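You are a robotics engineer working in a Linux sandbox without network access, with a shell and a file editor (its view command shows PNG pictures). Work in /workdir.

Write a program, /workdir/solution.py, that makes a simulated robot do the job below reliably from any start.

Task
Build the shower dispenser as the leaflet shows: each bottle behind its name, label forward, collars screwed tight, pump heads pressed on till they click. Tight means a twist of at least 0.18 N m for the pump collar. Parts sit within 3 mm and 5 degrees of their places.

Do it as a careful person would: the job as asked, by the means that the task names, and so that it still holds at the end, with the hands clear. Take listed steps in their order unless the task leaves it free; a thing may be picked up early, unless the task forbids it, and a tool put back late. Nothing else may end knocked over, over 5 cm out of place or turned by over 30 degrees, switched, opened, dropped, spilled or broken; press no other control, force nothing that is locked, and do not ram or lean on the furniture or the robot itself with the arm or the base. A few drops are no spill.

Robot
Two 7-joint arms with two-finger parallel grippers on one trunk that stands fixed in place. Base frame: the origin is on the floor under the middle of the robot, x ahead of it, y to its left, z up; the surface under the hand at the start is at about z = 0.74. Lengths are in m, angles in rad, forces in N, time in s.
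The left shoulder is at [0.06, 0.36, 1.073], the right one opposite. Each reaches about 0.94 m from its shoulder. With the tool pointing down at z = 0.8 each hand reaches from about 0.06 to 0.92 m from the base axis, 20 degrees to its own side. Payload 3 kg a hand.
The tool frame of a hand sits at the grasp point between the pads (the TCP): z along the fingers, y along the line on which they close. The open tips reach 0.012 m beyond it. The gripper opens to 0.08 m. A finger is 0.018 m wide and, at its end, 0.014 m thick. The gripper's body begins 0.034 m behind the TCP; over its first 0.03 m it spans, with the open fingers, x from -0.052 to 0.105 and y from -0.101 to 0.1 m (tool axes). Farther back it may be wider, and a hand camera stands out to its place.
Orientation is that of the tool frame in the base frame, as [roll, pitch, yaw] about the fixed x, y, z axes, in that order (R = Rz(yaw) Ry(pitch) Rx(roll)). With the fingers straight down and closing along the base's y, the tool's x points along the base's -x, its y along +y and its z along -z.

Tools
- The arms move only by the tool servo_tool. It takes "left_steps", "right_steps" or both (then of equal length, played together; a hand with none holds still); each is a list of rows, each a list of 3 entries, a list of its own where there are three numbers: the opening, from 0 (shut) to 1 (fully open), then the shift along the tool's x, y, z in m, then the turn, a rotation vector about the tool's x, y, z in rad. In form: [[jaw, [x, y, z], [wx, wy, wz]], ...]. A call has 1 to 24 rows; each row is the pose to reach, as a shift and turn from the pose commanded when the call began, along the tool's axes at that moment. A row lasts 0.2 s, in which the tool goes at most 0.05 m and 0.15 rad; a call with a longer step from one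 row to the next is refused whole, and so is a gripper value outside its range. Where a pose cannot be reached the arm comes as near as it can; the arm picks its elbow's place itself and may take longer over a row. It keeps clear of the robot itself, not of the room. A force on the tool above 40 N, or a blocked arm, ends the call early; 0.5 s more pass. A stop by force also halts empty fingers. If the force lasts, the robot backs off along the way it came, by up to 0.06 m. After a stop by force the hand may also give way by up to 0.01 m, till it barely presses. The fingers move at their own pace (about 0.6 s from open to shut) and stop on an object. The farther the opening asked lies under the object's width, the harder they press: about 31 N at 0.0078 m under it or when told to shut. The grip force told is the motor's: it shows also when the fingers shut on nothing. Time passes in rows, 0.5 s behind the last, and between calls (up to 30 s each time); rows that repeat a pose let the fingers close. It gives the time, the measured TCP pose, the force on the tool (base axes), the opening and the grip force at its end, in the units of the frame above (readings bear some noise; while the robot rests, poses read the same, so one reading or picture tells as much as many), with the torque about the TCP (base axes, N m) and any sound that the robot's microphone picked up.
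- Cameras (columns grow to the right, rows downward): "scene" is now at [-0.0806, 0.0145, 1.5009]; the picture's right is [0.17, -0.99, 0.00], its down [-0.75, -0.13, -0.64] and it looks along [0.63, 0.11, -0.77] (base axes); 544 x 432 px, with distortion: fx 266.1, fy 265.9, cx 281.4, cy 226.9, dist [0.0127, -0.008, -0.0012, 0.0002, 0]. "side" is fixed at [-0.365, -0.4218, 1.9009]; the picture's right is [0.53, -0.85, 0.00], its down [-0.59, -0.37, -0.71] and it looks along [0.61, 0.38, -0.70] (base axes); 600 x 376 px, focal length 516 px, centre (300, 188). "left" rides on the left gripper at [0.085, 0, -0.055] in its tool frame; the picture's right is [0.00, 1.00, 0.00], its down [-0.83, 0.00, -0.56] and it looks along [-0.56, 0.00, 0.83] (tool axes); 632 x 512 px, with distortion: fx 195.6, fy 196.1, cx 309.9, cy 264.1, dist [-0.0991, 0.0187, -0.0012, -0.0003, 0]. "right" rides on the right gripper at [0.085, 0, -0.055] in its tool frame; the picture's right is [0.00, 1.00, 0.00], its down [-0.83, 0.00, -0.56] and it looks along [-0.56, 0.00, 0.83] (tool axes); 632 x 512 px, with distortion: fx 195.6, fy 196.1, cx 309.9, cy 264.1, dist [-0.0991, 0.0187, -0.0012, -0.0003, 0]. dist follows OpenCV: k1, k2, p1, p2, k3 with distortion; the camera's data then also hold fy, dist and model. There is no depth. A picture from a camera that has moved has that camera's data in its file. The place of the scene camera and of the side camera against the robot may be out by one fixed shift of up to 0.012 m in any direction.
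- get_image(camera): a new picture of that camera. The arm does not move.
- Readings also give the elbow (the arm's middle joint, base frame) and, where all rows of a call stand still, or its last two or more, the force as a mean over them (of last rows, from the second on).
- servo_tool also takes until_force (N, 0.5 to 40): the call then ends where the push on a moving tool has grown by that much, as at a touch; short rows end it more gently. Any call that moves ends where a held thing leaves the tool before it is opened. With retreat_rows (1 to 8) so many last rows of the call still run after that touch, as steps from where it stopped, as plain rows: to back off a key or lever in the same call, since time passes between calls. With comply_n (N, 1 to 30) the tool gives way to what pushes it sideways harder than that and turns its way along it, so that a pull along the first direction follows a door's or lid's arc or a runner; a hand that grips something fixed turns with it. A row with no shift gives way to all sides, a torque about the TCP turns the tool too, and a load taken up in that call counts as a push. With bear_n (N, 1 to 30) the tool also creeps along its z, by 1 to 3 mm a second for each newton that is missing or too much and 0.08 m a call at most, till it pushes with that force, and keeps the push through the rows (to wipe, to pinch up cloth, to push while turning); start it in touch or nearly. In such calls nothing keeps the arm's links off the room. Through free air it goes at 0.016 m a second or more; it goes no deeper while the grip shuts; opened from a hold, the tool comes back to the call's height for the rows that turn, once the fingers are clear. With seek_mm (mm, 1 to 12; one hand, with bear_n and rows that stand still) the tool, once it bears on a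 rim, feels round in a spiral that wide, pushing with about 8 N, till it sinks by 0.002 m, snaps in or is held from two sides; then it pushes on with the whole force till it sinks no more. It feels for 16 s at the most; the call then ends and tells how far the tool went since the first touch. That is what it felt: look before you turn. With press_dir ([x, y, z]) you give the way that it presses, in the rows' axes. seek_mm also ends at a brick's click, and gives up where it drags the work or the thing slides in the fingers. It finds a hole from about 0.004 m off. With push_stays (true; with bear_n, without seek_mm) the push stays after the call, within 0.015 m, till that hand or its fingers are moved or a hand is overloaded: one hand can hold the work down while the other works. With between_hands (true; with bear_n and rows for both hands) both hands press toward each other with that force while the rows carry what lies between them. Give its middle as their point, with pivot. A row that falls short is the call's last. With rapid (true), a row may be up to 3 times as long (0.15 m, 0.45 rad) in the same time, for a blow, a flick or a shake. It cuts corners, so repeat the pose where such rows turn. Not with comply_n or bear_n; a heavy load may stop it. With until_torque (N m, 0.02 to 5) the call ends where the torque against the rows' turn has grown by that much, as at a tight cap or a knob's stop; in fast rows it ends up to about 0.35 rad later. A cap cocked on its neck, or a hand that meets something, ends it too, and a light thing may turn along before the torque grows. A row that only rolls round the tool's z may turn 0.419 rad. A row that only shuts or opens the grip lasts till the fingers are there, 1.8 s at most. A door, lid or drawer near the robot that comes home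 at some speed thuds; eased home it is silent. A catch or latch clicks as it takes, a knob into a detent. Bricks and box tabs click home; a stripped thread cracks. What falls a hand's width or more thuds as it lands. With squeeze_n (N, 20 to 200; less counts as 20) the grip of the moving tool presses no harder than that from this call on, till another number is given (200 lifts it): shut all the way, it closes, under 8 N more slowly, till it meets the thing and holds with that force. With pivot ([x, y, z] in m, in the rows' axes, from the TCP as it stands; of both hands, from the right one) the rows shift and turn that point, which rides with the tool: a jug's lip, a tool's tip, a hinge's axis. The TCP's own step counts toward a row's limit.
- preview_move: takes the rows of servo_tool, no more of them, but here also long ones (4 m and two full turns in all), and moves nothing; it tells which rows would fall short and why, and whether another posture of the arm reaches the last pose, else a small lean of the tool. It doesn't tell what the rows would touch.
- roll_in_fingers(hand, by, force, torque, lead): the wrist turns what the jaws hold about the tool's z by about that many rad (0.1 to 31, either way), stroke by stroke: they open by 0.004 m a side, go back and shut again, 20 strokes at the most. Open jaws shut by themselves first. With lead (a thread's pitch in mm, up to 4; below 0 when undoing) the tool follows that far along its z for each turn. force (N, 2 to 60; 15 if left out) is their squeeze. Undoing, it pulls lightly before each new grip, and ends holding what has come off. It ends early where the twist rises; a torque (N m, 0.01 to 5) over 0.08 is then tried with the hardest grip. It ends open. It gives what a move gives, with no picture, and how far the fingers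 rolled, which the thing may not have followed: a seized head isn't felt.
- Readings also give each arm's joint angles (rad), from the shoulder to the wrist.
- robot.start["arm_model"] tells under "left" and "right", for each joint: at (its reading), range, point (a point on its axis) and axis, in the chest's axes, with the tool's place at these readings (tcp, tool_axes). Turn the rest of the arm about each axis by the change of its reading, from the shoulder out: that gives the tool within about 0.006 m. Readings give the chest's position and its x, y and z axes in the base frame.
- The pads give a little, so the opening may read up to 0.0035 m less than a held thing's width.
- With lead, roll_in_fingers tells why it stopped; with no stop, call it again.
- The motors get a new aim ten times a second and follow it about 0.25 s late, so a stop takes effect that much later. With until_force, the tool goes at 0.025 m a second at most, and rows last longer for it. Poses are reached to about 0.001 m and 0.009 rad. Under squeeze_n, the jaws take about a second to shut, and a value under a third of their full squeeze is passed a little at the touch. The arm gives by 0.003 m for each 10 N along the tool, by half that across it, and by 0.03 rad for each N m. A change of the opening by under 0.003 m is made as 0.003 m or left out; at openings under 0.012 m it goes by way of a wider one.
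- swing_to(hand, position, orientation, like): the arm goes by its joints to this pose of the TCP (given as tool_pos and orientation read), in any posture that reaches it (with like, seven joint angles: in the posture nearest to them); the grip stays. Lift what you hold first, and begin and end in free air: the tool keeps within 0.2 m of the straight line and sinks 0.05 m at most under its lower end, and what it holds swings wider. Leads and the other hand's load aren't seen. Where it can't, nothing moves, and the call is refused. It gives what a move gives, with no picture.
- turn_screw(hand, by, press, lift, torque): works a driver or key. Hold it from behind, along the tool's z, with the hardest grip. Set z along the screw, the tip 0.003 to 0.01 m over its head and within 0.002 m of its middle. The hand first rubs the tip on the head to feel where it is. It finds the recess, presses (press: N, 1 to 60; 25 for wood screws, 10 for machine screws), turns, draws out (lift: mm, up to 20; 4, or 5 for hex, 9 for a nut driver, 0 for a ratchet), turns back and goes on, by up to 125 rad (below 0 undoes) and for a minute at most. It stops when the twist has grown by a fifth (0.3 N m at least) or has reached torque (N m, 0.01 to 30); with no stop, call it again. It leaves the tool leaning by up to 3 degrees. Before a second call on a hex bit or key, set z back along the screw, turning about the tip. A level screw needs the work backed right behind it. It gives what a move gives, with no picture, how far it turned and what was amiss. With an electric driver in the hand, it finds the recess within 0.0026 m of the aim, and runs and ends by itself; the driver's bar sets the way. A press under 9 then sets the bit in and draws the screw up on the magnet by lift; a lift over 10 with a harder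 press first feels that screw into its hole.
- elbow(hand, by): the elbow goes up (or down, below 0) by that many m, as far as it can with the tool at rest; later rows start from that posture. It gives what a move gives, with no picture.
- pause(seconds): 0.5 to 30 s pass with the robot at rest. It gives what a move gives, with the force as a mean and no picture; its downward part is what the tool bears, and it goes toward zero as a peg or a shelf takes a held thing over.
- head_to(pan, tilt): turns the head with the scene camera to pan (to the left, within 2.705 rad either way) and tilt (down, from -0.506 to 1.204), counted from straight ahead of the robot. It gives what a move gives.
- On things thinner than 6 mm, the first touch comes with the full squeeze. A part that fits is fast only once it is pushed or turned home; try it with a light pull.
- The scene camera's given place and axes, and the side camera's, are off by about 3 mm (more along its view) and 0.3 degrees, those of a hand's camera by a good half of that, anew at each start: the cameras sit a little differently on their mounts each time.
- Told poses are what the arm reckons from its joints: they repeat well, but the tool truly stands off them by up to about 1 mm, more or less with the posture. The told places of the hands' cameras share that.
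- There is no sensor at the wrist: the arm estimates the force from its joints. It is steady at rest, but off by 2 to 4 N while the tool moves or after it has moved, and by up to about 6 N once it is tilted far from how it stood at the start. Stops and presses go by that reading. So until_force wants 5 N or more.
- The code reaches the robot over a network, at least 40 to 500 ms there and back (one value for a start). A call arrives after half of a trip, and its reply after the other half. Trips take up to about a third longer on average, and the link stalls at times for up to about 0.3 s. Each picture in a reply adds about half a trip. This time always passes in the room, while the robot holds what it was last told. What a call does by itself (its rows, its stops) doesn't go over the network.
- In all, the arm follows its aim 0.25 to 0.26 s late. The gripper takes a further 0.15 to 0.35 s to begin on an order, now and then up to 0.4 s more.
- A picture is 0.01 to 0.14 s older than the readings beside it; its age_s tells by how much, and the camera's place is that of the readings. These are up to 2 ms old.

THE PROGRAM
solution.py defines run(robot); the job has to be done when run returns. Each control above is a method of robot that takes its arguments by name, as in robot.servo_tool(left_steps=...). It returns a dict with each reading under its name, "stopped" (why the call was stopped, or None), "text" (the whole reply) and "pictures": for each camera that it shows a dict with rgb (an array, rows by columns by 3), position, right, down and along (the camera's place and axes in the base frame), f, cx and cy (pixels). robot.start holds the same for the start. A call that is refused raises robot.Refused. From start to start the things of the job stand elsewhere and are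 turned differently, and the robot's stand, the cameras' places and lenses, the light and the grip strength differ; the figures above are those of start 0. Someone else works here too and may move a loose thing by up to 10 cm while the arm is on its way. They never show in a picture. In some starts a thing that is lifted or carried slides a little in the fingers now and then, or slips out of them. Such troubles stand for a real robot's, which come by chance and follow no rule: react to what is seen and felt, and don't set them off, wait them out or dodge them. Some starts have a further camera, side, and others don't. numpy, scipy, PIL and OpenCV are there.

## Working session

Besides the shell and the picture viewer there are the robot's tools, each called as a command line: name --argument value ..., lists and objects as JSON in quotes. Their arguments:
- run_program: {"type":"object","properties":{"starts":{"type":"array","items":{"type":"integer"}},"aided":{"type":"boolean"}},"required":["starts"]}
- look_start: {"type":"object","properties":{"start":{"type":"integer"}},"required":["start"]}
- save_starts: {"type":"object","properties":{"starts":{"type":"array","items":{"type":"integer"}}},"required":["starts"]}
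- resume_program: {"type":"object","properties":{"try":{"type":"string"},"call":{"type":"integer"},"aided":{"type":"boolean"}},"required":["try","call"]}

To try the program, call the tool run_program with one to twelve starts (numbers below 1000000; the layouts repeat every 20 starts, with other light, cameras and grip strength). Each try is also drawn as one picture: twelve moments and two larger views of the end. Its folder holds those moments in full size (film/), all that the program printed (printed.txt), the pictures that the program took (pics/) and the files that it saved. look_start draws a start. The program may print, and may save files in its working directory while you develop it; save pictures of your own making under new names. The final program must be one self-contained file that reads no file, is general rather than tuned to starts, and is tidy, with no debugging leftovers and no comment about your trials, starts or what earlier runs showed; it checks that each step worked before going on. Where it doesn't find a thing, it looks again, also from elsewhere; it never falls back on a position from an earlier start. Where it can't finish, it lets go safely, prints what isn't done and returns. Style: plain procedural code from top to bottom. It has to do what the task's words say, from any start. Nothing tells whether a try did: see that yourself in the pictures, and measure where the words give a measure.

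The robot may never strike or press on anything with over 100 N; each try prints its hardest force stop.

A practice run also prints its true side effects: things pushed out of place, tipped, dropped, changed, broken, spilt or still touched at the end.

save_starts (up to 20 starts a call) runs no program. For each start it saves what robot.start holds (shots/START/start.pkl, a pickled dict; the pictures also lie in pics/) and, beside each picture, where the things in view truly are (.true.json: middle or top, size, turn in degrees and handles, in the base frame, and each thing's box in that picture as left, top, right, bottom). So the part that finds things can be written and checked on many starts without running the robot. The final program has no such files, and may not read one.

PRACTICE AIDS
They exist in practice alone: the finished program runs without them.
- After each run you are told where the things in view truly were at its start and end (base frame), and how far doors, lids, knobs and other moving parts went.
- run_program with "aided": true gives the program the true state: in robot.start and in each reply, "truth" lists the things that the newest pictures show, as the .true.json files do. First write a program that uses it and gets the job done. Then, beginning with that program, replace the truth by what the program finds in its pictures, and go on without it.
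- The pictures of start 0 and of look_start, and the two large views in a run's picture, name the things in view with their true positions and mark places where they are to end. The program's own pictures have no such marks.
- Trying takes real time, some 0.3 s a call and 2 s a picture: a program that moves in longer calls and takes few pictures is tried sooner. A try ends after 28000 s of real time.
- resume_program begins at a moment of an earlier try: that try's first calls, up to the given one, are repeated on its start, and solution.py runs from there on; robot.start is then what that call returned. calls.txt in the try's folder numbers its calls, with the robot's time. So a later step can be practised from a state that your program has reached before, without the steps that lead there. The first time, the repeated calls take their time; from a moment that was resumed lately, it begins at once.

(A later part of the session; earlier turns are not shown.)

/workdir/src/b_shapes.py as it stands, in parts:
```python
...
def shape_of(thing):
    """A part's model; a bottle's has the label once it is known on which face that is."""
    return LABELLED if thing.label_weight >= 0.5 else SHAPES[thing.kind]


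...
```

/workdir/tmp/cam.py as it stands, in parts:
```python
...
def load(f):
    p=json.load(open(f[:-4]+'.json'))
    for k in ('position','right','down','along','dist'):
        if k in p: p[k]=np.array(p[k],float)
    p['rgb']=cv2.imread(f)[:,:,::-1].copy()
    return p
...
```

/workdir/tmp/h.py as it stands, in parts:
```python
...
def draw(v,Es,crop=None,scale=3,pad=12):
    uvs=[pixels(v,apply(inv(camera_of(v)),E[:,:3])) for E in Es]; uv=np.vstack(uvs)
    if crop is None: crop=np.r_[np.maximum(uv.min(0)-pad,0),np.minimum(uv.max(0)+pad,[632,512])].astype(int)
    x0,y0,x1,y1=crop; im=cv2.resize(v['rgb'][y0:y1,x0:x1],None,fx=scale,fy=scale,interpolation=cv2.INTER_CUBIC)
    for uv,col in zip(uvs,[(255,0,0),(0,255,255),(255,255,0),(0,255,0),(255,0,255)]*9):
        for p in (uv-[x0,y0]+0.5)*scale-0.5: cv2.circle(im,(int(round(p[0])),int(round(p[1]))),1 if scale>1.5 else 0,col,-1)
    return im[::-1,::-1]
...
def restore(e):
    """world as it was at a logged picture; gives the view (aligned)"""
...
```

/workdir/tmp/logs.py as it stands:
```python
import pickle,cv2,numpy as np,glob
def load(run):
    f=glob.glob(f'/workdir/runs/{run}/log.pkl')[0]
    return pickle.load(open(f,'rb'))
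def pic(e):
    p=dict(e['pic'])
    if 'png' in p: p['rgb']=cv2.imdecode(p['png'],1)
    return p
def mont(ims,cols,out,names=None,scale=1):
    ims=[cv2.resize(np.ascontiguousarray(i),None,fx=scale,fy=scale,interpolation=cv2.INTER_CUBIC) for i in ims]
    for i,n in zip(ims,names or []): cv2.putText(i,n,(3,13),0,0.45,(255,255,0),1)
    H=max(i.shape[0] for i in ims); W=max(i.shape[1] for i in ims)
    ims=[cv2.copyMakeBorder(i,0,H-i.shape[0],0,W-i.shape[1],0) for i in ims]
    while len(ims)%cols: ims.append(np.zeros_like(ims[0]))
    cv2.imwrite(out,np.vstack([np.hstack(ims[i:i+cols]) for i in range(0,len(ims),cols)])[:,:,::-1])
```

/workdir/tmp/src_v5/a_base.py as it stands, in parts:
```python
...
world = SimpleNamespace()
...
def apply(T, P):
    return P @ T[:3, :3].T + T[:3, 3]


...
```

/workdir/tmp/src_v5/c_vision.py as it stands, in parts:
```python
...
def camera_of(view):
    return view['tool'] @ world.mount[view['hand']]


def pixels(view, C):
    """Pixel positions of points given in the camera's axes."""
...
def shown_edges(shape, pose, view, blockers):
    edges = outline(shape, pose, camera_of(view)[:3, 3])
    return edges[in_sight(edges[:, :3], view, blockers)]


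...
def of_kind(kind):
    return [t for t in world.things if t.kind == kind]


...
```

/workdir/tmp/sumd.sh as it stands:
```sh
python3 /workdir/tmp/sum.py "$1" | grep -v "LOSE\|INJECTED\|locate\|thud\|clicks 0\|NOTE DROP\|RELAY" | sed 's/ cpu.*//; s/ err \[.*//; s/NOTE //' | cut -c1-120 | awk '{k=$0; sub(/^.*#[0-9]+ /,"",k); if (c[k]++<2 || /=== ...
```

run_program --starts '[329,334,335,336,337,338,339]' --aided true

```text
start 329: the program ran to its end; ended at 211 s after 117 calls; force stops 0; side effects: none; picture: runs/043_start329/film.png
truly, at the start (base frame, m): locking bar middle [0.42, -0.05, 0.764], turned -90.0 degrees; square shampoo bottle middle [0.52, 0.2, 0.81], turned -90.0 degrees; dispenser pump middle [0.62, -0.23, 0.808], turned -90.0 degrees; square conditioner bottle middle [0.62, 0.13, 0.81], turned -90.0 degrees; dispenser pump middle [0.62, -0.29, 0.808], turned -90.0 degrees; square shower gel bottle middle [0.606, 0.257, 0.81], turned -123.0 degrees; dispenser pump middle [0.62, -0.35, 0.808], turned -90.0 degrees; pump collar middle [0.53, -0.225, 0.759], turned -90.0 degrees; pump head middle [0.462, -0.229, 0.761], turned 6.0 degrees; pump collar middle [0.521, -0.306, 0.759], turned 14.0 degrees; pump head middle [0.461, -0.282, 0.761], turned 176.0 degrees; pump collar middle [0.53, -0.357, 0.759], turned -90.0 degrees; pump head middle [0.436, -0.357, 0.761], turned -90.0 degrees; dispenser caddy middle [0.56, -0.05, 0.817], turned -90.0 degrees; letter box door of flat 6 middle [0.392, -0.646, 1.132], turned to 0.0 degrees (shut 0.0, open 88.0); letter flap of flat 8 middle [0.392, -0.646, 1.04], turned to -0.0 degrees (shut 0.0, open 80.0)
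truly, at the end (base frame, m): locking bar middle [0.56, -0.051, 0.858], turned -90.0 degrees; square shampoo bottle middle [0.56, 0.019, 0.817], turned -90.0 degrees; dispenser pump middle [0.62, -0.23, 0.808], turned -90.0 degrees; square conditioner bottle middle [0.56, -0.05, 0.817], turned -89.0 degrees; dispenser pump middle [0.62, -0.29, 0.808], turned -90.0 degrees; square shower gel bottle middle [0.56, -0.118, 0.817], turned -90.0 degrees; dispenser pump middle [0.62, -0.35, 0.808], turned -90.0 degrees; pump collar middle [0.53, -0.225, 0.759], turned -90.0 degrees; pump head middle [0.462, -0.229, 0.761], turned 6.0 degrees; pump collar middle [0.521, -0.306, 0.759], turned 14.0 degrees; pump head middle [0.461, -0.282, 0.761], turned 176.0 degrees; pump collar middle [0.53, -0.357, 0.759], turned -90.0 degrees; pump head middle [0.436, -0.357, 0.761], turned -90.0 degrees; letter flap of flat 8 middle [0.392, -0.646, 1.04], turned to -0.0 degrees (shut 0.0, open 80.0); letter box door of flat 8 middle [0.392, -0.646, 1.007], turned to 0.0 degrees (shut 0.0, open 88.0); letter box door of flat 6 middle [0.392, -0.646, 1.132], turned to 0.0 degrees (shut 0.0, open 88.0)
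truly, parts that move: letter box door of flat 6 turns from 0 (shut) to 88 (open) degrees: 0 at the start, 0 to 0 on the way, 0 at the end; letter flap of flat 8 turns from 0 (shut) to 80 (open) degrees: -0 at the start, -0 to -0 on the way, -0 at the end; letter box door of flat 8 turns from 0 (shut) to 88 (open) degrees: 0 at the start, 0 to 0 on the way, 0 at the end; letter box lock of flat 7 turns from 0 (shut) to 90 (open) degrees: 0 at the start, 0 to 0 on the way, 0 at the end; letter flap of flat 7 turns from 0 (shut) to 80 (open) degrees: -0 at the start, -0 to -0 on the way, -0 at the end
The dispenser is built.

start 334: the program ran to its end; ended at 329 s after 191 calls; force stops 0; side effects: none; picture: runs/043_start334/film.png
truly, at the start (base frame, m): locking bar middle [0.47, 0.05, 0.764], turned -90.0 degrees; square shampoo bottle middle [0.56, 0.296, 0.81], turned 127.0 degrees; dispenser pump middle [0.67, -0.13, 0.808], turned -90.0 degrees; square conditioner bottle middle [0.67, 0.23, 0.81], turned -90.0 degrees; dispenser pump middle [0.67, -0.19, 0.808], turned -90.0 degrees; square shower gel bottle middle [0.67, 0.34, 0.81], turned -90.0 degrees; dispenser pump middle [0.67, -0.25, 0.808], turned -90.0 degrees; pump collar middle [0.575, -0.141, 0.759], turned 86.0 degrees; pump head middle [0.486, -0.125, 0.761], turned -90.0 degrees; pump collar middle [0.58, -0.191, 0.759], turned -90.0 degrees; pump head middle [0.515, -0.179, 0.761], turned 103.0 degrees; pump collar middle [0.575, -0.264, 0.759], turned -173.0 degrees; pump head middle [0.486, -0.257, 0.761], turned -90.0 degrees; dispenser caddy middle [0.61, 0.05, 0.817], turned -90.0 degrees; letter box door of flat 6 middle [0.442, -0.546, 1.132], turned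 to 0.0 degrees (shut 0.0, open 88.0); letter flap of flat 8 middle [0.442, -0.546, 1.04], turned to -0.0 degrees (shut 0.0, open 80.0)
truly, at the end (base frame, m): locking bar middle [0.61, 0.05, 0.858], turned -90.0 degrees; square shampoo bottle middle [0.61, 0.119, 0.817], turned -90.0 degrees; dispenser pump middle [0.67, -0.13, 0.808], turned -90.0 degrees; square conditioner bottle middle [0.61, 0.05, 0.817], turned -90.0 degrees; dispenser pump middle [0.67, -0.19, 0.808], turned -90.0 degrees; square shower gel bottle middle [0.61, -0.017, 0.817], turned -90.0 degrees; dispenser pump middle [0.67, -0.25, 0.808], turned -90.0 degrees; pump collar middle [0.575, -0.141, 0.759], turned 86.0 degrees; pump head middle [0.486, -0.125, 0.761], turned -90.0 degrees; pump collar middle [0.58, -0.191, 0.759], turned -90.0 degrees; pump head middle [0.515, -0.179, 0.761], turned 103.0 degrees; pump collar middle [0.575, -0.264, 0.759], turned -173.0 degrees; pump head middle [0.486, -0.257, 0.761], turned -90.0 degrees; letter flap of flat 8 middle [0.442, -0.546, 1.04], turned to -0.0 degrees (shut 0.0, open 80.0); letter box door of flat 8 middle [0.442, -0.546, 1.007], turned to 0.0 degrees (shut 0.0, open 88.0); letter box door of flat 6 middle [0.442, -0.546, 1.132], turned to 0.0 degrees (shut 0.0, open 88.0)
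truly, parts that move: letter box door of flat 6 turns from 0 (shut) to 88 (open) degrees: 0 at the start, 0 to 0 on the way, 0 at the end; letter flap of flat 8 turns from 0 (shut) to 80 (open) degrees: -0 at the start, -0 to -0 on the way, -0 at the end; letter flap of flat 6 turns from 0 (shut) to 80 (open) degrees: -0 at the start, -0 to -0 on the way, -0 at the end; letter box lock of flat 7 turns from 0 (shut) to 90 (open) degrees: 0 at the start, 0 to 0 on the way, 0 at the end; letter flap of flat 7 turns from 0 (shut) to 80 (open) degrees: -0 at the start, -0 to -0 on the way, -0 at the end; letter box door of flat 8 turns from 0 (shut) to 88 (open) degrees: 0 at the start, 0 to 0 on the way, 0 at the end
The dispenser is built.

start 335: the program ran to its end; ended at 930 s after 502 calls; force stops 0; side effects: none; picture: runs/043_start335/film.png
truly, at the start (base frame, m): locking bar middle [0.52, 0.05, 0.764], turned -90.0 degrees; square shampoo bottle middle [0.62, 0.3, 0.81], turned -90.0 degrees; dispenser pump middle [0.72, -0.13, 0.808], turned -90.0 degrees; square conditioner bottle middle [0.72, 0.23, 0.81], turned -90.0 degrees; dispenser pump middle [0.72, -0.19, 0.808], turned -90.0 degrees; square shower gel bottle middle [0.72, 0.34, 0.81], turned -90.0 degrees; dispenser pump middle [0.72, -0.25, 0.808], turned -90.0 degrees; pump collar middle [0.643, -0.13, 0.759], turned 5.0 degrees; pump head middle [0.536, -0.125, 0.761], turned -90.0 degrees; pump collar middle [0.63, -0.191, 0.759], turned -90.0 degrees; pump head middle [0.536, -0.191, 0.761], turned -90.0 degrees; pump collar middle [0.63, -0.257, 0.759], turned -90.0 degrees; pump head middle [0.536, -0.257, 0.761], turned -90.0 degrees; letter flap of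 flat 8 middle [0.492, -0.546, 1.04], turned to -0.0 degrees (shut 0.0, open 80.0); letter box door of flat 8 middle [0.492, -0.546, 1.007], turned to 0.0 degrees (shut 0.0, open 88.0); letter box door of flat 6 middle [0.492, -0.546, 1.132], turned to 0.0 degrees (shut 0.0, open 88.0)
truly, at the end (base frame, m): locking bar middle [0.52, 0.05, 0.764], turned -90.0 degrees; square shampoo bottle middle [0.66, 0.118, 0.817], turned -91.0 degrees; dispenser pump middle [0.72, -0.13, 0.808], turned -90.0 degrees; square conditioner bottle middle [0.66, 0.05, 0.817], turned -90.0 degrees; dispenser pump middle [0.72, -0.19, 0.808], turned -90.0 degrees; square shower gel bottle middle [0.51, 0.252, 0.81], turned -30.0 degrees; dispenser pump middle [0.72, -0.25, 0.808], turned -90.0 degrees; pump collar middle [0.643, -0.13, 0.759], turned 5.0 degrees; pump head middle [0.536, -0.125, 0.761], turned -90.0 degrees; pump collar middle [0.63, -0.191, 0.759], turned -90.0 degrees; pump head middle [0.536, -0.191, 0.761], turned -90.0 degrees; pump collar middle [0.63, -0.257, 0.759], turned -90.0 degrees; pump head middle [0.536, -0.257, 0.761], turned -90.0 degrees; letter flap of flat 8 middle [0.492, -0.546, 1.04], turned to -0.0 degrees (shut 0.0, open 80.0); letter box door of flat 8 middle [0.492, -0.546, 1.007], turned to 0.0 degrees (shut 0.0, open 88.0); letter box door of flat 6 middle [0.492, -0.546, 1.132], turned to 0.0 degrees (shut 0.0, open 88.0)
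truly, parts that move: letter flap of flat 8 turns from 0 (shut) to 80 (open) degrees: -0 at the start, -0 to -0 on the way, -0 at the end; letter box door of flat 8 turns from 0 (shut) to 88 (open) degrees: 0 at the start, 0 to 0 on the way, 0 at the end; letter box door of flat 6 turns from 0 (shut) to 88 (open) degrees: 0 at the start, 0 to 0 on the way, 0 at the end; letter flap of flat 7 turns from 0 (shut) to 80 (open) degrees: -0 at the start, -0 to -0 on the way, -0 at the end
Stopped: a part has been moved. Not done: bottles, locking bar, pumps, collars, pump heads.

start 336: the program ran to its end; ended at 294 s after 183 calls; force stops 0; side effects: none; picture: runs/043_start336/film.png
truly, at the start (base frame, m): locking bar middle [0.57, 0.1, 0.764], turned -90.0 degrees; square shampoo bottle middle [0.67, 0.35, 0.81], turned -90.0 degrees; dispenser pump middle [0.77, -0.08, 0.808], turned -90.0 degrees; square conditioner bottle middle [0.77, 0.28, 0.81], turned -90.0 degrees; dispenser pump middle [0.77, -0.14, 0.808], turned -90.0 degrees; square shower gel bottle middle [0.771, 0.375, 0.81], turned -144.0 degrees; dispenser pump middle [0.77, -0.2, 0.808], turned -90.0 degrees; pump collar middle [0.688, -0.057, 0.759], turned 66.0 degrees; pump head middle [0.592, -0.066, 0.761], turned 2.0 degrees; pump collar middle [0.68, -0.141, 0.759], turned -90.0 degrees; pump head middle [0.586, -0.141, 0.761], turned -90.0 degrees; pump collar middle [0.68, -0.207, 0.759], turned -90.0 degrees; pump head middle [0.586, -0.207, 0.761], turned -90.0 degrees; letter box door of flat 6 middle [0.542, -0.496, 1.132], turned to 0.0 degrees (shut 0.0, open 88.0); letter flap of flat 8 middle [0.542, -0.496, 1.04], turned to -0.0 degrees (shut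 0.0, open 80.0); letter box door of flat 8 middle [0.542, -0.496, 1.007], turned to 0.0 degrees (shut 0.0, open 88.0)
truly, at the end (base frame, m): locking bar middle [0.71, 0.1, 0.858], turned -90.0 degrees; square shampoo bottle middle [0.71, 0.168, 0.817], turned -90.0 degrees; dispenser pump middle [0.77, -0.08, 0.808], turned -90.0 degrees; square conditioner bottle middle [0.71, 0.1, 0.817], turned -90.0 degrees; dispenser pump middle [0.77, -0.14, 0.808], turned -90.0 degrees; square shower gel bottle middle [0.71, 0.033, 0.817], turned -90.0 degrees; dispenser pump middle [0.77, -0.2, 0.808], turned -90.0 degrees; pump collar middle [0.688, -0.057, 0.759], turned 66.0 degrees; pump head middle [0.592, -0.066, 0.761], turned 2.0 degrees; pump collar middle [0.68, -0.141, 0.759], turned -90.0 degrees; pump head middle [0.586, -0.141, 0.761], turned -90.0 degrees; pump collar middle [0.68, -0.207, 0.759], turned -90.0 degrees; pump head middle [0.586, -0.207, 0.761], turned -90.0 degrees; letter flap of flat 8 middle [0.542, -0.496, 1.04], turned to -0.0 degrees (shut 0.0, open 80.0); letter box door of flat 8 middle [0.542, -0.496, 1.007], turned to 0.0 degrees (shut 0.0, open 88.0); letter box door of flat 6 middle [0.542, -0.496, 1.132], turned to 0.0 degrees (shut 0.0, open 88.0)
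truly, parts that move: letter box door of flat 6 turns from 0 (shut) to 88 (open) degrees: 0 at the start, 0 to 0 on the way, 0 at the end; letter flap of flat 8 turns from 0 (shut) to 80 (open) degrees: -0 at the start, -0 to -0 on the way, -0 at the end; letter box door of flat 8 turns from 0 (shut) to 88 (open) degrees: 0 at the start, 0 to 0 on the way, 0 at the end; letter box door of flat 7 turns from 0 (shut) to 88 (open) degrees: 0 at the start, 0 to 0 on the way, 0 at the end
The dispenser is built.

start 337: the program ran to its end; ended at 335 s after 195 calls; force stops 0; side effects: none; picture: runs/043_start337/film.png
truly, at the start (base frame, m): locking bar middle [0.47, 0.0, 0.764], turned -90.0 degrees; square shampoo bottle middle [0.57, 0.25, 0.81], turned -90.0 degrees; dispenser pump middle [0.67, -0.18, 0.808], turned -90.0 degrees; square conditioner bottle middle [0.67, 0.18, 0.81], turned -90.0 degrees; dispenser pump middle [0.67, -0.24, 0.808], turned -90.0 degrees; square shower gel bottle middle [0.67, 0.29, 0.81], turned -90.0 degrees; dispenser pump middle [0.67, -0.3, 0.808], turned -90.0 degrees; pump collar middle [0.562, -0.191, 0.759], turned -87.0 degrees; pump head middle [0.486, -0.175, 0.761], turned -90.0 degrees; pump collar middle [0.58, -0.241, 0.759], turned -90.0 degrees; pump head middle [0.485, -0.243, 0.761], turned 19.0 degrees; pump collar middle [0.58, -0.307, 0.759], turned -90.0 degrees; pump head middle [0.486, -0.307, 0.761], turned -90.0 degrees; letter box door of flat 6 middle [0.442, -0.596, 1.132], turned to 0.0 degrees (shut 0.0, open 88.0); letter box lock of flat 5 middle [0.612, -0.61, 1.115], turned to 0.0 degrees (shut 0.0, open 90.0); letter flap of flat 8 middle [0.442, -0.596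, 1.04], turned to -0.0 degrees (shut 0.0, open 80.0)
truly, at the end (base frame, m): locking bar middle [0.611, 0.0, 0.858], turned -90.0 degrees; square shampoo bottle middle [0.61, 0.068, 0.817], turned -91.0 degrees; dispenser pump middle [0.67, -0.18, 0.808], turned -90.0 degrees; square conditioner bottle middle [0.61, 0.0, 0.817], turned -91.0 degrees; dispenser pump middle [0.67, -0.24, 0.808], turned -90.0 degrees; square shower gel bottle middle [0.61, -0.069, 0.817], turned -90.0 degrees; dispenser pump middle [0.67, -0.3, 0.808], turned -90.0 degrees; pump collar middle [0.562, -0.191, 0.759], turned -87.0 degrees; pump head middle [0.486, -0.175, 0.761], turned -90.0 degrees; pump collar middle [0.58, -0.241, 0.759], turned -90.0 degrees; pump head middle [0.485, -0.243, 0.761], turned 19.0 degrees; pump collar middle [0.58, -0.307, 0.759], turned -90.0 degrees; pump head middle [0.486, -0.307, 0.761], turned -90.0 degrees; letter flap of flat 8 middle [0.442, -0.596, 1.04], turned to -0.0 degrees (shut 0.0, open 80.0); letter box door of flat 8 middle [0.442, -0.596, 1.007], turned to 0.0 degrees (shut 0.0, open 88.0); letter box door of flat 6 middle [0.442, -0.596, 1.132], turned to 0.0 degrees (shut 0.0, open 88.0)
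truly, parts that move: letter box door of flat 6 turns from 0 (shut) to 88 (open) degrees: 0 at the start, 0 to 0 on the way, 0 at the end; letter box lock of flat 5 turns from 0 (shut) to 90 (open) degrees: 0 at the start, 0 to 0 on the way, 0 at the end; letter flap of flat 8 turns from 0 (shut) to 80 (open) degrees: -0 at the start, -0 to -0 on the way, -0 at the end; letter box lock of flat 7 turns from 0 (shut) to 90 (open) degrees: 0 at the start, 0 to 0 on the way, 0 at the end; letter flap of flat 7 turns from 0 (shut) to 80 (open) degrees: -0 at the start, -0 to -0 on the way, -0 at the end; letter box door of flat 8 turns from 0 (shut) to 88 (open) degrees: 0 at the start, 0 to 0 on the way, 0 at the end
The dispenser is built.

start 338: the program ran to its end; ended at 374 s after 221 calls; force stops 0; side effects: none; picture: runs/043_start338/film.png
truly, at the start (base frame, m): locking bar middle [0.47, -0.05, 0.764], turned -90.0 degrees; square shampoo bottle middle [0.57, 0.2, 0.81], turned -90.0 degrees; dispenser pump middle [0.67, -0.23, 0.808], turned -90.0 degrees; square conditioner bottle middle [0.67, 0.13, 0.81], turned -90.0 degrees; dispenser pump middle [0.67, -0.29, 0.808], turned -90.0 degrees; square shower gel bottle middle [0.686, 0.236, 0.81], turned -179.0 degrees; dispenser pump middle [0.67, -0.35, 0.808], turned -90.0 degrees; pump collar middle [0.58, -0.225, 0.759], turned -90.0 degrees; pump head middle [0.486, -0.225, 0.761], turned -90.0 degrees; pump collar middle [0.58, -0.291, 0.759], turned -90.0 degrees; pump head middle [0.486, -0.291, 0.761], turned -90.0 degrees; pump collar middle [0.576, -0.376, 0.759], turned 164.0 degrees; pump head middle [0.506, -0.362, 0.761], turned 164.0 degrees; letter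 flap of flat 8 middle [0.442, -0.646, 1.04], turned to -0.0 degrees (shut 0.0, open 80.0); letter box door of flat 8 middle [0.442, -0.646, 1.007], turned to 0.0 degrees (shut 0.0, open 88.0); letter box door of flat 6 middle [0.442, -0.646, 1.132], turned to 0.0 degrees (shut 0.0, open 88.0)
truly, at the end (base frame, m): locking bar middle [0.61, -0.05, 0.858], turned -90.0 degrees; square shampoo bottle middle [0.61, 0.017, 0.817], turned -90.0 degrees; dispenser pump middle [0.67, -0.23, 0.808], turned -90.0 degrees; square conditioner bottle middle [0.61, -0.05, 0.817], turned -90.0 degrees; dispenser pump middle [0.67, -0.29, 0.808], turned -90.0 degrees; square shower gel bottle middle [0.61, -0.119, 0.817], turned -90.0 degrees; dispenser pump middle [0.67, -0.35, 0.808], turned -90.0 degrees; pump collar middle [0.58, -0.225, 0.759], turned -90.0 degrees; pump head middle [0.486, -0.225, 0.761], turned -90.0 degrees; pump collar middle [0.58, -0.291, 0.759], turned -90.0 degrees; pump head middle [0.486, -0.291, 0.761], turned -90.0 degrees; pump collar middle [0.576, -0.376, 0.759], turned 164.0 degrees; pump head middle [0.506, -0.362, 0.761], turned 164.0 degrees; letter flap of flat 8 middle [0.442, -0.646, 1.04], turned to -0.0 degrees (shut 0.0, open 80.0); letter box door of flat 8 middle [0.442, -0.646, 1.007], turned to 0.0 degrees (shut 0.0, open 88.0); letter box door of flat 6 middle [0.442, -0.646, 1.132], turned to 0.0 degrees (shut 0.0, open 88.0)
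truly, parts that move: letter flap of flat 8 turns from 0 (shut) to 80 (open) degrees: -0 at the start, -0 to -0 on the way, -0 at the end; letter box door of flat 8 turns from 0 (shut) to 88 (open) degrees: 0 at the start, 0 to 0 on the way, 0 at the end; letter box door of flat 6 turns from 0 (shut) to 88 (open) degrees: 0 at the start, 0 to 0 on the way, 0 at the end; letter box lock of flat 7 turns from 0 (shut) to 90 (open) degrees: 0 at the start, 0 to 0 on the way, 0 at the end; letter flap of flat 7 turns from 0 (shut) to 80 (open) degrees: -0 at the start, -0 to -0 on the way, -0 at the end
The dispenser is built.

start 339: the program ran to its end; ended at 398 s after 222 calls; force stops 0; side effects: none; picture: runs/043_start339/film.png
truly, at the start (base frame, m): locking bar middle [0.47, 0.15, 0.764], turned -90.0 degrees; square shampoo bottle middle [0.57, 0.4, 0.81], turned -90.0 degrees; dispenser pump middle [0.67, -0.03, 0.808], turned -90.0 degrees; square conditioner bottle middle [0.67, 0.33, 0.81], turned -90.0 degrees; dispenser pump middle [0.67, -0.09, 0.808], turned -90.0 degrees; square shower gel bottle middle [0.657, 0.42, 0.81], turned 39.0 degrees; dispenser pump middle [0.67, -0.15, 0.808], turned -90.0 degrees; pump collar middle [0.586, -0.043, 0.759], turned -94.0 degrees; pump head middle [0.486, -0.025, 0.761], turned -90.0 degrees; pump collar middle [0.58, -0.091, 0.759], turned -90.0 degrees; pump head middle [0.486, -0.091, 0.761], turned -90.0 degrees; pump collar middle [0.58, -0.157, 0.759], turned -90.0 degrees; pump head middle [0.486, -0.157, 0.761], turned -90.0 degrees; letter box lock of flat 5 middle [0.612, -0.46, 1.115], turned to 0.0 degrees (shut 0.0, open 90.0); letter box door of flat 6 middle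 [0.442, -0.446, 1.132], turned to 0.0 degrees (shut 0.0, open 88.0); letter flap of flat 8 middle [0.442, -0.446, 1.04], turned to -0.0 degrees (shut 0.0, open 80.0)
truly, at the end (base frame, m): locking bar middle [0.61, 0.15, 0.858], turned -90.0 degrees; square shampoo bottle middle [0.61, 0.219, 0.817], turned -90.0 degrees; dispenser pump middle [0.67, -0.03, 0.808], turned -90.0 degrees; square conditioner bottle middle [0.61, 0.15, 0.817], turned -90.0 degrees; dispenser pump middle [0.67, -0.09, 0.808], turned -90.0 degrees; square shower gel bottle middle [0.61, 0.082, 0.817], turned -89.0 degrees; dispenser pump middle [0.67, -0.15, 0.808], turned -90.0 degrees; pump collar middle [0.586, -0.043, 0.759], turned -94.0 degrees; pump head middle [0.486, -0.025, 0.761], turned -90.0 degrees; pump collar middle [0.58, -0.091, 0.759], turned -90.0 degrees; pump head middle [0.486, -0.091, 0.761], turned -90.0 degrees; pump collar middle [0.58, -0.157, 0.759], turned -90.0 degrees; pump head middle [0.486, -0.157, 0.761], turned -90.0 degrees; letter flap of flat 8 middle [0.442, -0.446, 1.04], turned to -0.0 degrees (shut 0.0, open 80.0); letter box door of flat 8 middle [0.442, -0.446, 1.007], turned to 0.0 degrees (shut 0.0, open 88.0); letter box door of flat 6 middle [0.442, -0.446, 1.132], turned to 0.0 degrees (shut 0.0, open 88.0)
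truly, parts that move: letter box lock of flat 5 turns from 0 (shut) to 90 (open) degrees: 0 at the start, 0 to 0 on the way, 0 at the end; letter box door of flat 6 turns from 0 (shut) to 88 (open) degrees: 0 at the start, 0 to 0 on the way, 0 at the end; letter flap of flat 8 turns from 0 (shut) to 80 (open) degrees: -0 at the start, -0 to -0 on the way, -0 at the end; letter box lock of flat 7 turns from 0 (shut) to 90 (open) degrees: 0 at the start, 0 to 0 on the way, 0 at the end; letter flap of flat 7 turns from 0 (shut) to 80 (open) degrees: -0 at the start, -0 to -0 on the way, -0 at the end; letter box door of flat 8 turns from 0 (shut) to 88 (open) degrees: 0 at the start, 0 to 0 on the way, 0 at the end
The dispenser is built.
```

```bash
cd /workdir; sh tmp/sumd.sh '043_*'
```

```text
===== 043_start329 211 #117  END
===== 043_start334 329 #191  END
  [bottle 1] 129 #65  round bottle (56.1 167.6 0.1 y-1 l0.3)
  [bar 1] 241 #136  round bar (-77.6 0.5 -0.6 y-0 l0.2)
  [bar 1] 285 #163  NOT YET bar (-140.1 -0.3 7.7 y-0 l0.4)
  [bar 1] 322 #188  INSTALLED bar (0.5 -0.6 101.7 y0 l0.7)
===== 043_start335 930 #502  END
  [bottle 0] 88 #43  round bottle (-16.4 340.0 23.2 y-169 l91.3)
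  [bottle 0] 211 #98  TROUBLE the hand met something on its way to the bottle
  [bottle 0] 258 #123  held change [-0.3  0.1  4.8] [ 0.6  0.2 -0.9]
  [bottle 0] 289 #156  TROUBLE the bottle does not go in
  [bottle 0] 333 #179  TROUBLE the hand met something on its way to the bottle
  [bottle 2] 385 #206  round bottle (-64.3 308.4 17.0 y137 l89.8)
  [bottle 2] 428 #224  TROUBLE stopped in row 5 (left hand): the held thing left the tool; the commanded pose is now the
  [bottle 2] 442 #233  round bottle (-83.5 237.0 17.1 y43 l89.3)
  [bottle 2] 488 #254  held change [ 0.5  1.5 -0.1] [ 0.6 -0.3 -0.8]
  [bottle 2] 498 #263  NOT YET bottle (75.5 201.2 -0.1 y82 l0.2)
  [bottle 0] 594 #336  TROUBLE the bottle does not go in
  [bottle 0] 638 #358  TROUBLE the bottle is not quite where it was
  [bottle 0] 673 #374  TROUBLE the fingers did not close on the bottle
  [bottle 0] 708 #390  TROUBLE the fingers did not close on the bottle
  [bottle 0] 807 #434  TROUBLE a part has been moved
  [bottle 0] 820 #443  round bottle (15.3 255.9 20.9 y-161 l88.5)
  [bottle 0] 880 #469  NOT YET bottle (-68.9 145.4 22.2 y171 l89.3)
  [bottle 0] 923 #497  NOT YET bottle (-149.3 200.9 0.4 y-120 l0.0)
  [bottle 0] 923 #497  TROUBLE a part has been moved
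===== 043_start336 294 #183  END
  [bottle 1] 120 #68  round bottle (33.5 74.8 32.0 y0 l5.6)
  [bottle 1] 160 #77  TROUBLE a part has been moved
  [bottle 1] 170 #85  round bottle (24.7 74.9 30.0 y0 l0.2)
  [bottle 2] 228 #130  round bottle (-16.5 147.8 0.0 y1 l0.2)
===== 043_start337 334 #195  END
  [bottle 0] 94 #43  round bottle (51.7 232.3 22.5 y30 l89.8)
  [bottle 0] 211 #111  NOT YET bottle (-158.9 145.5 22.6 y-10 l89.4)
  [bottle 0] 255 #139  NOT YET bottle (-148.6 200.3 -0.0 y0 l0.0)
===== 043_start338 374 #221  END
  [bottle 0] 74 #33  TROUBLE stopped in row 6 (left hand): the held thing left the tool; the commanded pose is now the m
  [bottle 0] 85 #42  round bottle (76.2 286.4 0.0 y-89 l0.2)
  [bottle 2] 177 #108  round bottle (-18.5 160.2 23.1 y180 l89.9)
  [bottle 2] 238 #134  NOT YET bottle (-146.7 164.9 24.2 y130 l90.5)
  [bottle 2] 294 #163  NOT YET bottle (-16.1 200.4 0.0 y81 l0.3)
  [bottle 2] 295 #165  the left forearm leant on something, up to 18 N
  [bottle 2] 297 #165  TROUBLE stopped in row 8 (left hand): the arm was blocked (forearm on something outside); the com
  [bottle 2] 297 #166  the left forearm leant on something, up to 5 N
  [bottle 2] 299 #167  the left forearm leant on something, up to 5 N
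===== 043_start339 398 #222  END
  [bottle 1] 132 #67  round bottle (54.4 116.1 17.0 y33 l88.7)
  [bottle 1] 191 #93  NOT YET bottle (65.7 195.0 20.3 y-62 l90.7)
  [bottle 2] 223 #113  round bottle (-34.1 228.1 0.1 y-1 l0.0)
  [bottle 1] 313 #168  NOT YET bottle (-14.7 249.8 0.4 y-160 l0.0)
```

```bash
cd /workdir; grep -v "caddy\|HEARD\|LOSE" runs/043_start335/log.txt | awk -F'#' '{n=$2+0} (n>=36 && n<=46)||(n>=90&&n<=182)||(n>=290&&n<=445)||n>=490' | cut -c1-150 | head -90; echo; awk -F'#' '{n=$2+0} n>=160&&n<=182' runs/043_start338/log.txt | cut -c1-150
```

```text
  88 #43  locate bottle ['(-16.4 340.0 23.2 y-169 l91.3)']
  88 #43  NOTE round bottle (-16.4 340.0 23.2 y-169 l91.3) cpu 8 [('shampoo bottle', array([-117.,  249.,   19.]), -89.0, 90), ('itioner bottle', arra
 190 #90  seen (-0.0 -0.0 7.5 y-0 l0.1) 0.63 err [1.  0.5 1. ] y-0 true tilt 0
 190 #90  INSTALLED bottle (-0.0 -0.0 7.5 y-0 l0.1) err [1.  0.5 1. ] y-0 true tilt 0 cpu 131
 190 #90  == install bottle 0 (-16.4 340.0 23.2 y-169 l91.3)
 190 #90  RELAY (30.0 200.0 0.0 y120 l0.0)
 190 #90  pick left cost 10.6 tilt 45 yaw 100 open 50 (30.0 200.0 0.0 y120 l0.0)
 210 #97  hover (-16.0 340.4 21.8 y-169 l89.3) err [-6.  37.9 22.3] y116 true tilt 90
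 211 #98  TROUBLE the hand met something on its way to the bottle
 221 #105  == install bottle 0 (-16.0 340.4 21.8 y-169 l89.3)
 221 #105  RELAY (75.0 200.0 -0.0 y160 l0.0)
 221 #105  pick left cost 10.0 tilt 55 yaw 90 open 61 (75.0 200.0 -0.0 y160 l0.0)
 238 #110  hover (-15.5 341.9 24.3 y-169 l90.8) err [-5.5 39.4 24.8] y110 true tilt 90
 245 #114  picked open 38.0 44.1
 258 #123  held change [-0.3  0.1  4.8] [ 0.6  0.2 -0.9] err [ 2.2 -1.8 22.1] y-0 true tilt 179
 261 #126  held change [-0.  -0.1  0. ] [-0.  0.  0.] err [ 1.5 -0.4 21.7] y0 true tilt 180
 264 #129  held change [ 0. -0. -0.] [-0. -0.  0.] err [ 1.  -0.7 20.9] y0 true tilt 180
 270 #135  held change [ 0. -0.  0.] [-0. -0.  0.] err [ 1.6 -1.5 21.4] y0 true tilt 180
 275 #141  held change [0. 0. 0.] [ 0. -0.  0.] err [ 1.1 -1.1 21.5] y0 true tilt 180
 280 #147  held change [ 0.1 -0.1  0. ] [-0. -0. -0.] err [ 1.6 -1.1 21.6] y-0 true tilt 179
 286 #153  held change [ 0.1 -0.1  0. ] [-0. -0. -0.] err [ 2.  -0.9 21.6] y0 true tilt 179
 289 #156  TROUBLE the bottle does not go in
 313 #172  == install bottle 0 (-15.5 342.2 24.3 y-169 l90.4)
 313 #172  RELAY (75.0 300.0 0.0 y-80 l0.0)
 313 #172  pick left cost 9.6 tilt 40 yaw 85 open 50 (75.0 300.0 0.0 y-80 l0.0)
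 331 #178  hover (-15.8 342.6 25.7 y-170 l92.3) err [-4.8 36.1 26.2] y109 true tilt 90
 333 #179  TROUBLE the hand met something on its way to the bottle
 549 #293  hover (-15.8 342.8 26.1 y-170 l92.4) err [-4.8 36.3 26.6] y110 true tilt 90
 555 #297  picked open 38.0 44.1
 567 #306  held change [ 0.2 -0.5  0.2] [-0.1 -0.1 -0.5] err [ 1.9 -0.7 22.9] y-0 true tilt 179
 570 #309  held change [-0.1 -0.1  0.1] [0.  0.  0.2] err [ 1.2  0.5 23.4] y-1 true tilt 180
 575 #315  held change [ 0.  -0.2  0.1] [-0. -0.  0.] err [ 1.4  1.  23.6] y-0 true tilt 180
 581 #321  held change [ 0.  -0.   0.1] [-0.  -0.1  0.1] err [ 1.3  0.3 24.1] y0 true tilt 180
 586 #327  held change [ 0.  -0.2  0.1] [-0.1 -0.   0. ] err [ 1.3  0.1 24. ] y-0 true tilt 179
 591 #333  held change [ 0.1 -0.2  0. ] [-0.1 -0.  -0.1] err [ 1.2  0.8 24.6] y-0 true tilt 179
 594 #336  TROUBLE the bottle does not go in
 618 #352  == install bottle 0 (-14.5 343.0 26.7 y-170 l90.5)
 618 #352  RELAY (-105.0 250.0 0.0 y160 l0.0)
 618 #352  pick left cost 14.0 tilt 50 yaw 85 open 50 (-105.0 250.0 0.0 y160 l0.0)
 638 #358  TROUBLE the bottle is not quite where it was
 648 #365  == install bottle 0 (-14.6 343.5 21.5 y-170 l87.2)
 648 #365  RELAY (-60.0 250.0 0.0 y160 l0.0)
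 648 #365  pick left cost 13.8 tilt 55 yaw 100 open 50 (-60.0 250.0 0.0 y160 l0.0)
 667 #370  hover (-15.3 344.2 19.0 y-170 l86.1) err [-4.3 37.6 19.4] y110 true tilt 90
 673 #374  TROUBLE the fingers did not close on the bottle
 682 #381  == install bottle 0 (-15.3 344.2 19.0 y-170 l86.1)
 682 #381  RELAY (30.0 250.0 0.0 y-160 l0.0)
 682 #381  pick left cost 8.2 tilt 55 yaw 75 open 50 (30.0 250.0 0.0 y-160 l0.0)
 702 #386  hover (-15.2 343.5 20.8 y-170 l87.9) err [-4.2 37.  21.3] y110 true tilt 90
 708 #390  TROUBLE the fingers did not close on the bottle
 718 #397  == install bottle 0 (-15.2 343.5 20.8 y-170 l87.9)
 718 #397  RELAY (-105.0 250.0 0.0 y160 l0.0)
 718 #397  pick left cost 13.3 tilt 55 yaw 105 open 50 (-105.0 250.0 0.0 y160 l0.0)
 738 #402  hover (-14.8 344.9 19.6 y-170 l87.7) err [-3.8 38.3 20. ] y110 true tilt 90
 744 #406  TROUBLE the fingers did not close on the bottle
 753 #413  == install bottle 0 (-14.8 344.9 19.6 y-170 l87.7)
 753 #413  RELAY (30.0 250.0 0.0 y-160 l0.0)
 753 #413  pick left cost 11.2 tilt 55 yaw 75 open 50 (30.0 250.0 0.0 y-160 l0.0)
 772 #418  hover (-14.6 343.9 20.5 y-171 l87.7) err [-3.6 37.4 21. ] y109 true tilt 90
 778 #422  TROUBLE the fingers did not close on the bottle
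 787 #429  == install bottle 0 (-14.6 343.9 20.5 y-171 l87.7)
 787 #429  RELAY (-60.0 250.0 0.0 y160 l0.0)
 787 #429  pick left cost 16.9 tilt 55 yaw 100 open 50 (-60.0 250.0 0.0 y160 l0.0)
 807 #434  TROUBLE a part has been moved
 820 #443  locate bottle ['(15.3 255.9 20.9 y-161 l88.5)']
 820 #443  NOTE round bottle (15.3 255.9 20.9 y-161 l88.5) cpu 7 [('shampoo bottle', array([-1., 68., 65.]), -91.0, 0), ('itioner bottle', array([-1.,
 916 #491  held change [-0.   0.2  0. ] [-0.  -0.  -2.5] err [ 1.5 -0.3  1.7] y180 true tilt 0
 920 #493  lowered dz 1.3 [2.4, -1.5, 0.8]
 923 #497  seen (-149.3 200.9 0.4 y-120 l0.0) 0.74 err [ 1.7 -0.6  0.9] y-180 true tilt 0
 923 #497  NOT YET bottle (-149.3 200.9 0.4 y-120 l0.0) err [ 1.7 -0.6  0.9] y-180 true tilt 0 cpu 351
 923 #497  TROUBLE a part has been moved
 930 #502  END cpu 351

 294 #163  seen (-16.1 200.4 0.0 y81 l0.3) 0.72 err [ 0.5  0.4 -0.3] y180 true tilt 0
 294 #163  NOT YET bottle (-16.1 200.4 0.0 y81 l0.3) err [ 0.5  0.4 -0.3] y180 true tilt 0 cpu 83
 294 #163  == install bottle 2 (-16.1 200.4 0.0 y81 l0.3)
 295 #165  STOP stopped in row 8 (left hand): the arm was blocked (forearm on something outside); the commanded pose is now the measured one
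 295 #165  NOTE the left forearm leant on something, up to 18 N 
 297 #165  TROUBLE stopped in row 8 (left hand): the arm was blocked (forearm on something outside); the commanded pose is now the measured one
 297 #166  NOTE the left forearm leant on something, up to 5 N 
 299 #167  NOTE the left forearm leant on something, up to 5 N 
 304 #170  caddy (0.1 -0.0 -0.0 y-0 l0.0) -0.04 0.59 1.00 
 304 #170  == install bottle 2 (-16.1 200.4 0.0 y81 l0.3)
 309 #173  pick left cost 1.8 tilt 0 yaw 45 open 50 (0.2 68.0 7.0 y-0 l0.0)
 312 #176  hover (-17.0 200.2 0.0 y-99 l0.1) err [-0.4  0.2 -0.3] y0 true tilt 0
 318 #180  picked open 25.2 28.9
```

```bash
cd /workdir/tmp; cat > t46.py <<'E'
from h import *
L=load('043_start335'); ims=[]
for n in (40,43,97,112,123,356,372,434):
    e=min([e for e in L if 'pic' in e],key=lambda e:abs(e['n']-n)); v=restore(e)
    t=min(of_kind('bottle'),key=lambda t:t.hue); tr=[x for x in e['truth'] if 'gel' in x['name']][0]
    print(e['n'],e['tag'],np.round(1000*apply(inv(world.kit),np.array(tr['centre']))),tr['yaw'],tr['tilt'])
    u=pixels(v,apply(inv(camera_of(v)),np.array(tr['centre']))); u=np.clip(u,120,[632-120,512-120]).astype(int)
    ims.append(draw(v,[shown_edges(shape_of(t),t.pose,v,[])] if t.pose is not None else [np.zeros((1,6))],crop=np.r_[u-120,u+120],scale=1.6))
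mont(ims,4,'/workdir/tmp/m.png')
L=load('043_start338')
for e in L:
    if 'call' in e and 161<=e['n']<=170 and 'left_elbow' in e['r']: r=e['r']; print(e['n'],e['call'],r['left_tool_pos'],r['left_orientation'],r['left_elbow'],r['left_joint angles'])
E
python3 t46.py
```

```text
40 look_round/look [-10. 303.  23.] -6.0 90
43 look_round/look [-10. 303.  23.] -6.0 90
97 outer/look [-10. 303.  23.] -15.0 90
113 pick/pick [-10. 303.  23.] -9.0 90
123 lower/look [ 74. 203. 185.] 70.0 179
358 outer/look [-11. 307.  23.] -10.0 90
373 pick/pick [-11. 307.  23.] -10.0 90
434 outer/look [ -4. 310.  23.] -9.0 90
161 servo_tool [0.5908, 0.151, 0.9147] [-3.133, 0.604, 2.913] [0.221, 0.327, 1.3551] [0.183, 0.271, 0.031, 2.265, -1.63, -0.009, 1.613]
162 pause [0.5909, 0.1508, 0.9147] [-3.133, 0.605, 2.913] [0.221, 0.327, 1.3551] [0.183, 0.272, 0.033, 2.264, -1.637, -0.009, 1.621]
164 servo_tool [0.5909, 0.1507, 0.9517] [-3.133, 0.605, 2.913] [0.191, 0.3339, 1.3711] [0.131, 0.168, 0.101, 2.368, -1.203, 0.007, 1.196]
165 servo_tool [0.597, 0.1793, 0.9527] [3.14, 0.346, 2.256] [0.211, 0.4451, 1.35] [-0.977, 0.426, 1.246, 2.332, -0.456, 0.428, -0.309]
166 pause [0.597, 0.1794, 0.9527] [3.14, 0.344, 2.257] [0.211, 0.4451, 1.35] [-0.977, 0.426, 1.246, 2.332, -0.456, 0.428, -0.307]
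167 servo_tool [0.6098, -0.0502, 0.9516] [3.138, 0.0, -3.136] [0.302, 0.2922, 1.2819] [0.054, 0.674, 0.733, 1.599, -0.499, 1.066, 0.929]
168 elbow [0.6095, -0.0505, 0.9521] [-3.141, -0.002, -3.141] [0.276, 0.2598, 1.297] [0.291, 0.578, 0.422, 1.614, -0.265, 1.009, 0.796]
169 pause [0.6096, -0.0503, 0.9519] [-3.141, -0.002, -3.141] [0.276, 0.2598, 1.297] [0.291, 0.578, 0.422, 1.614, -0.267, 1.009, 0.796]
```

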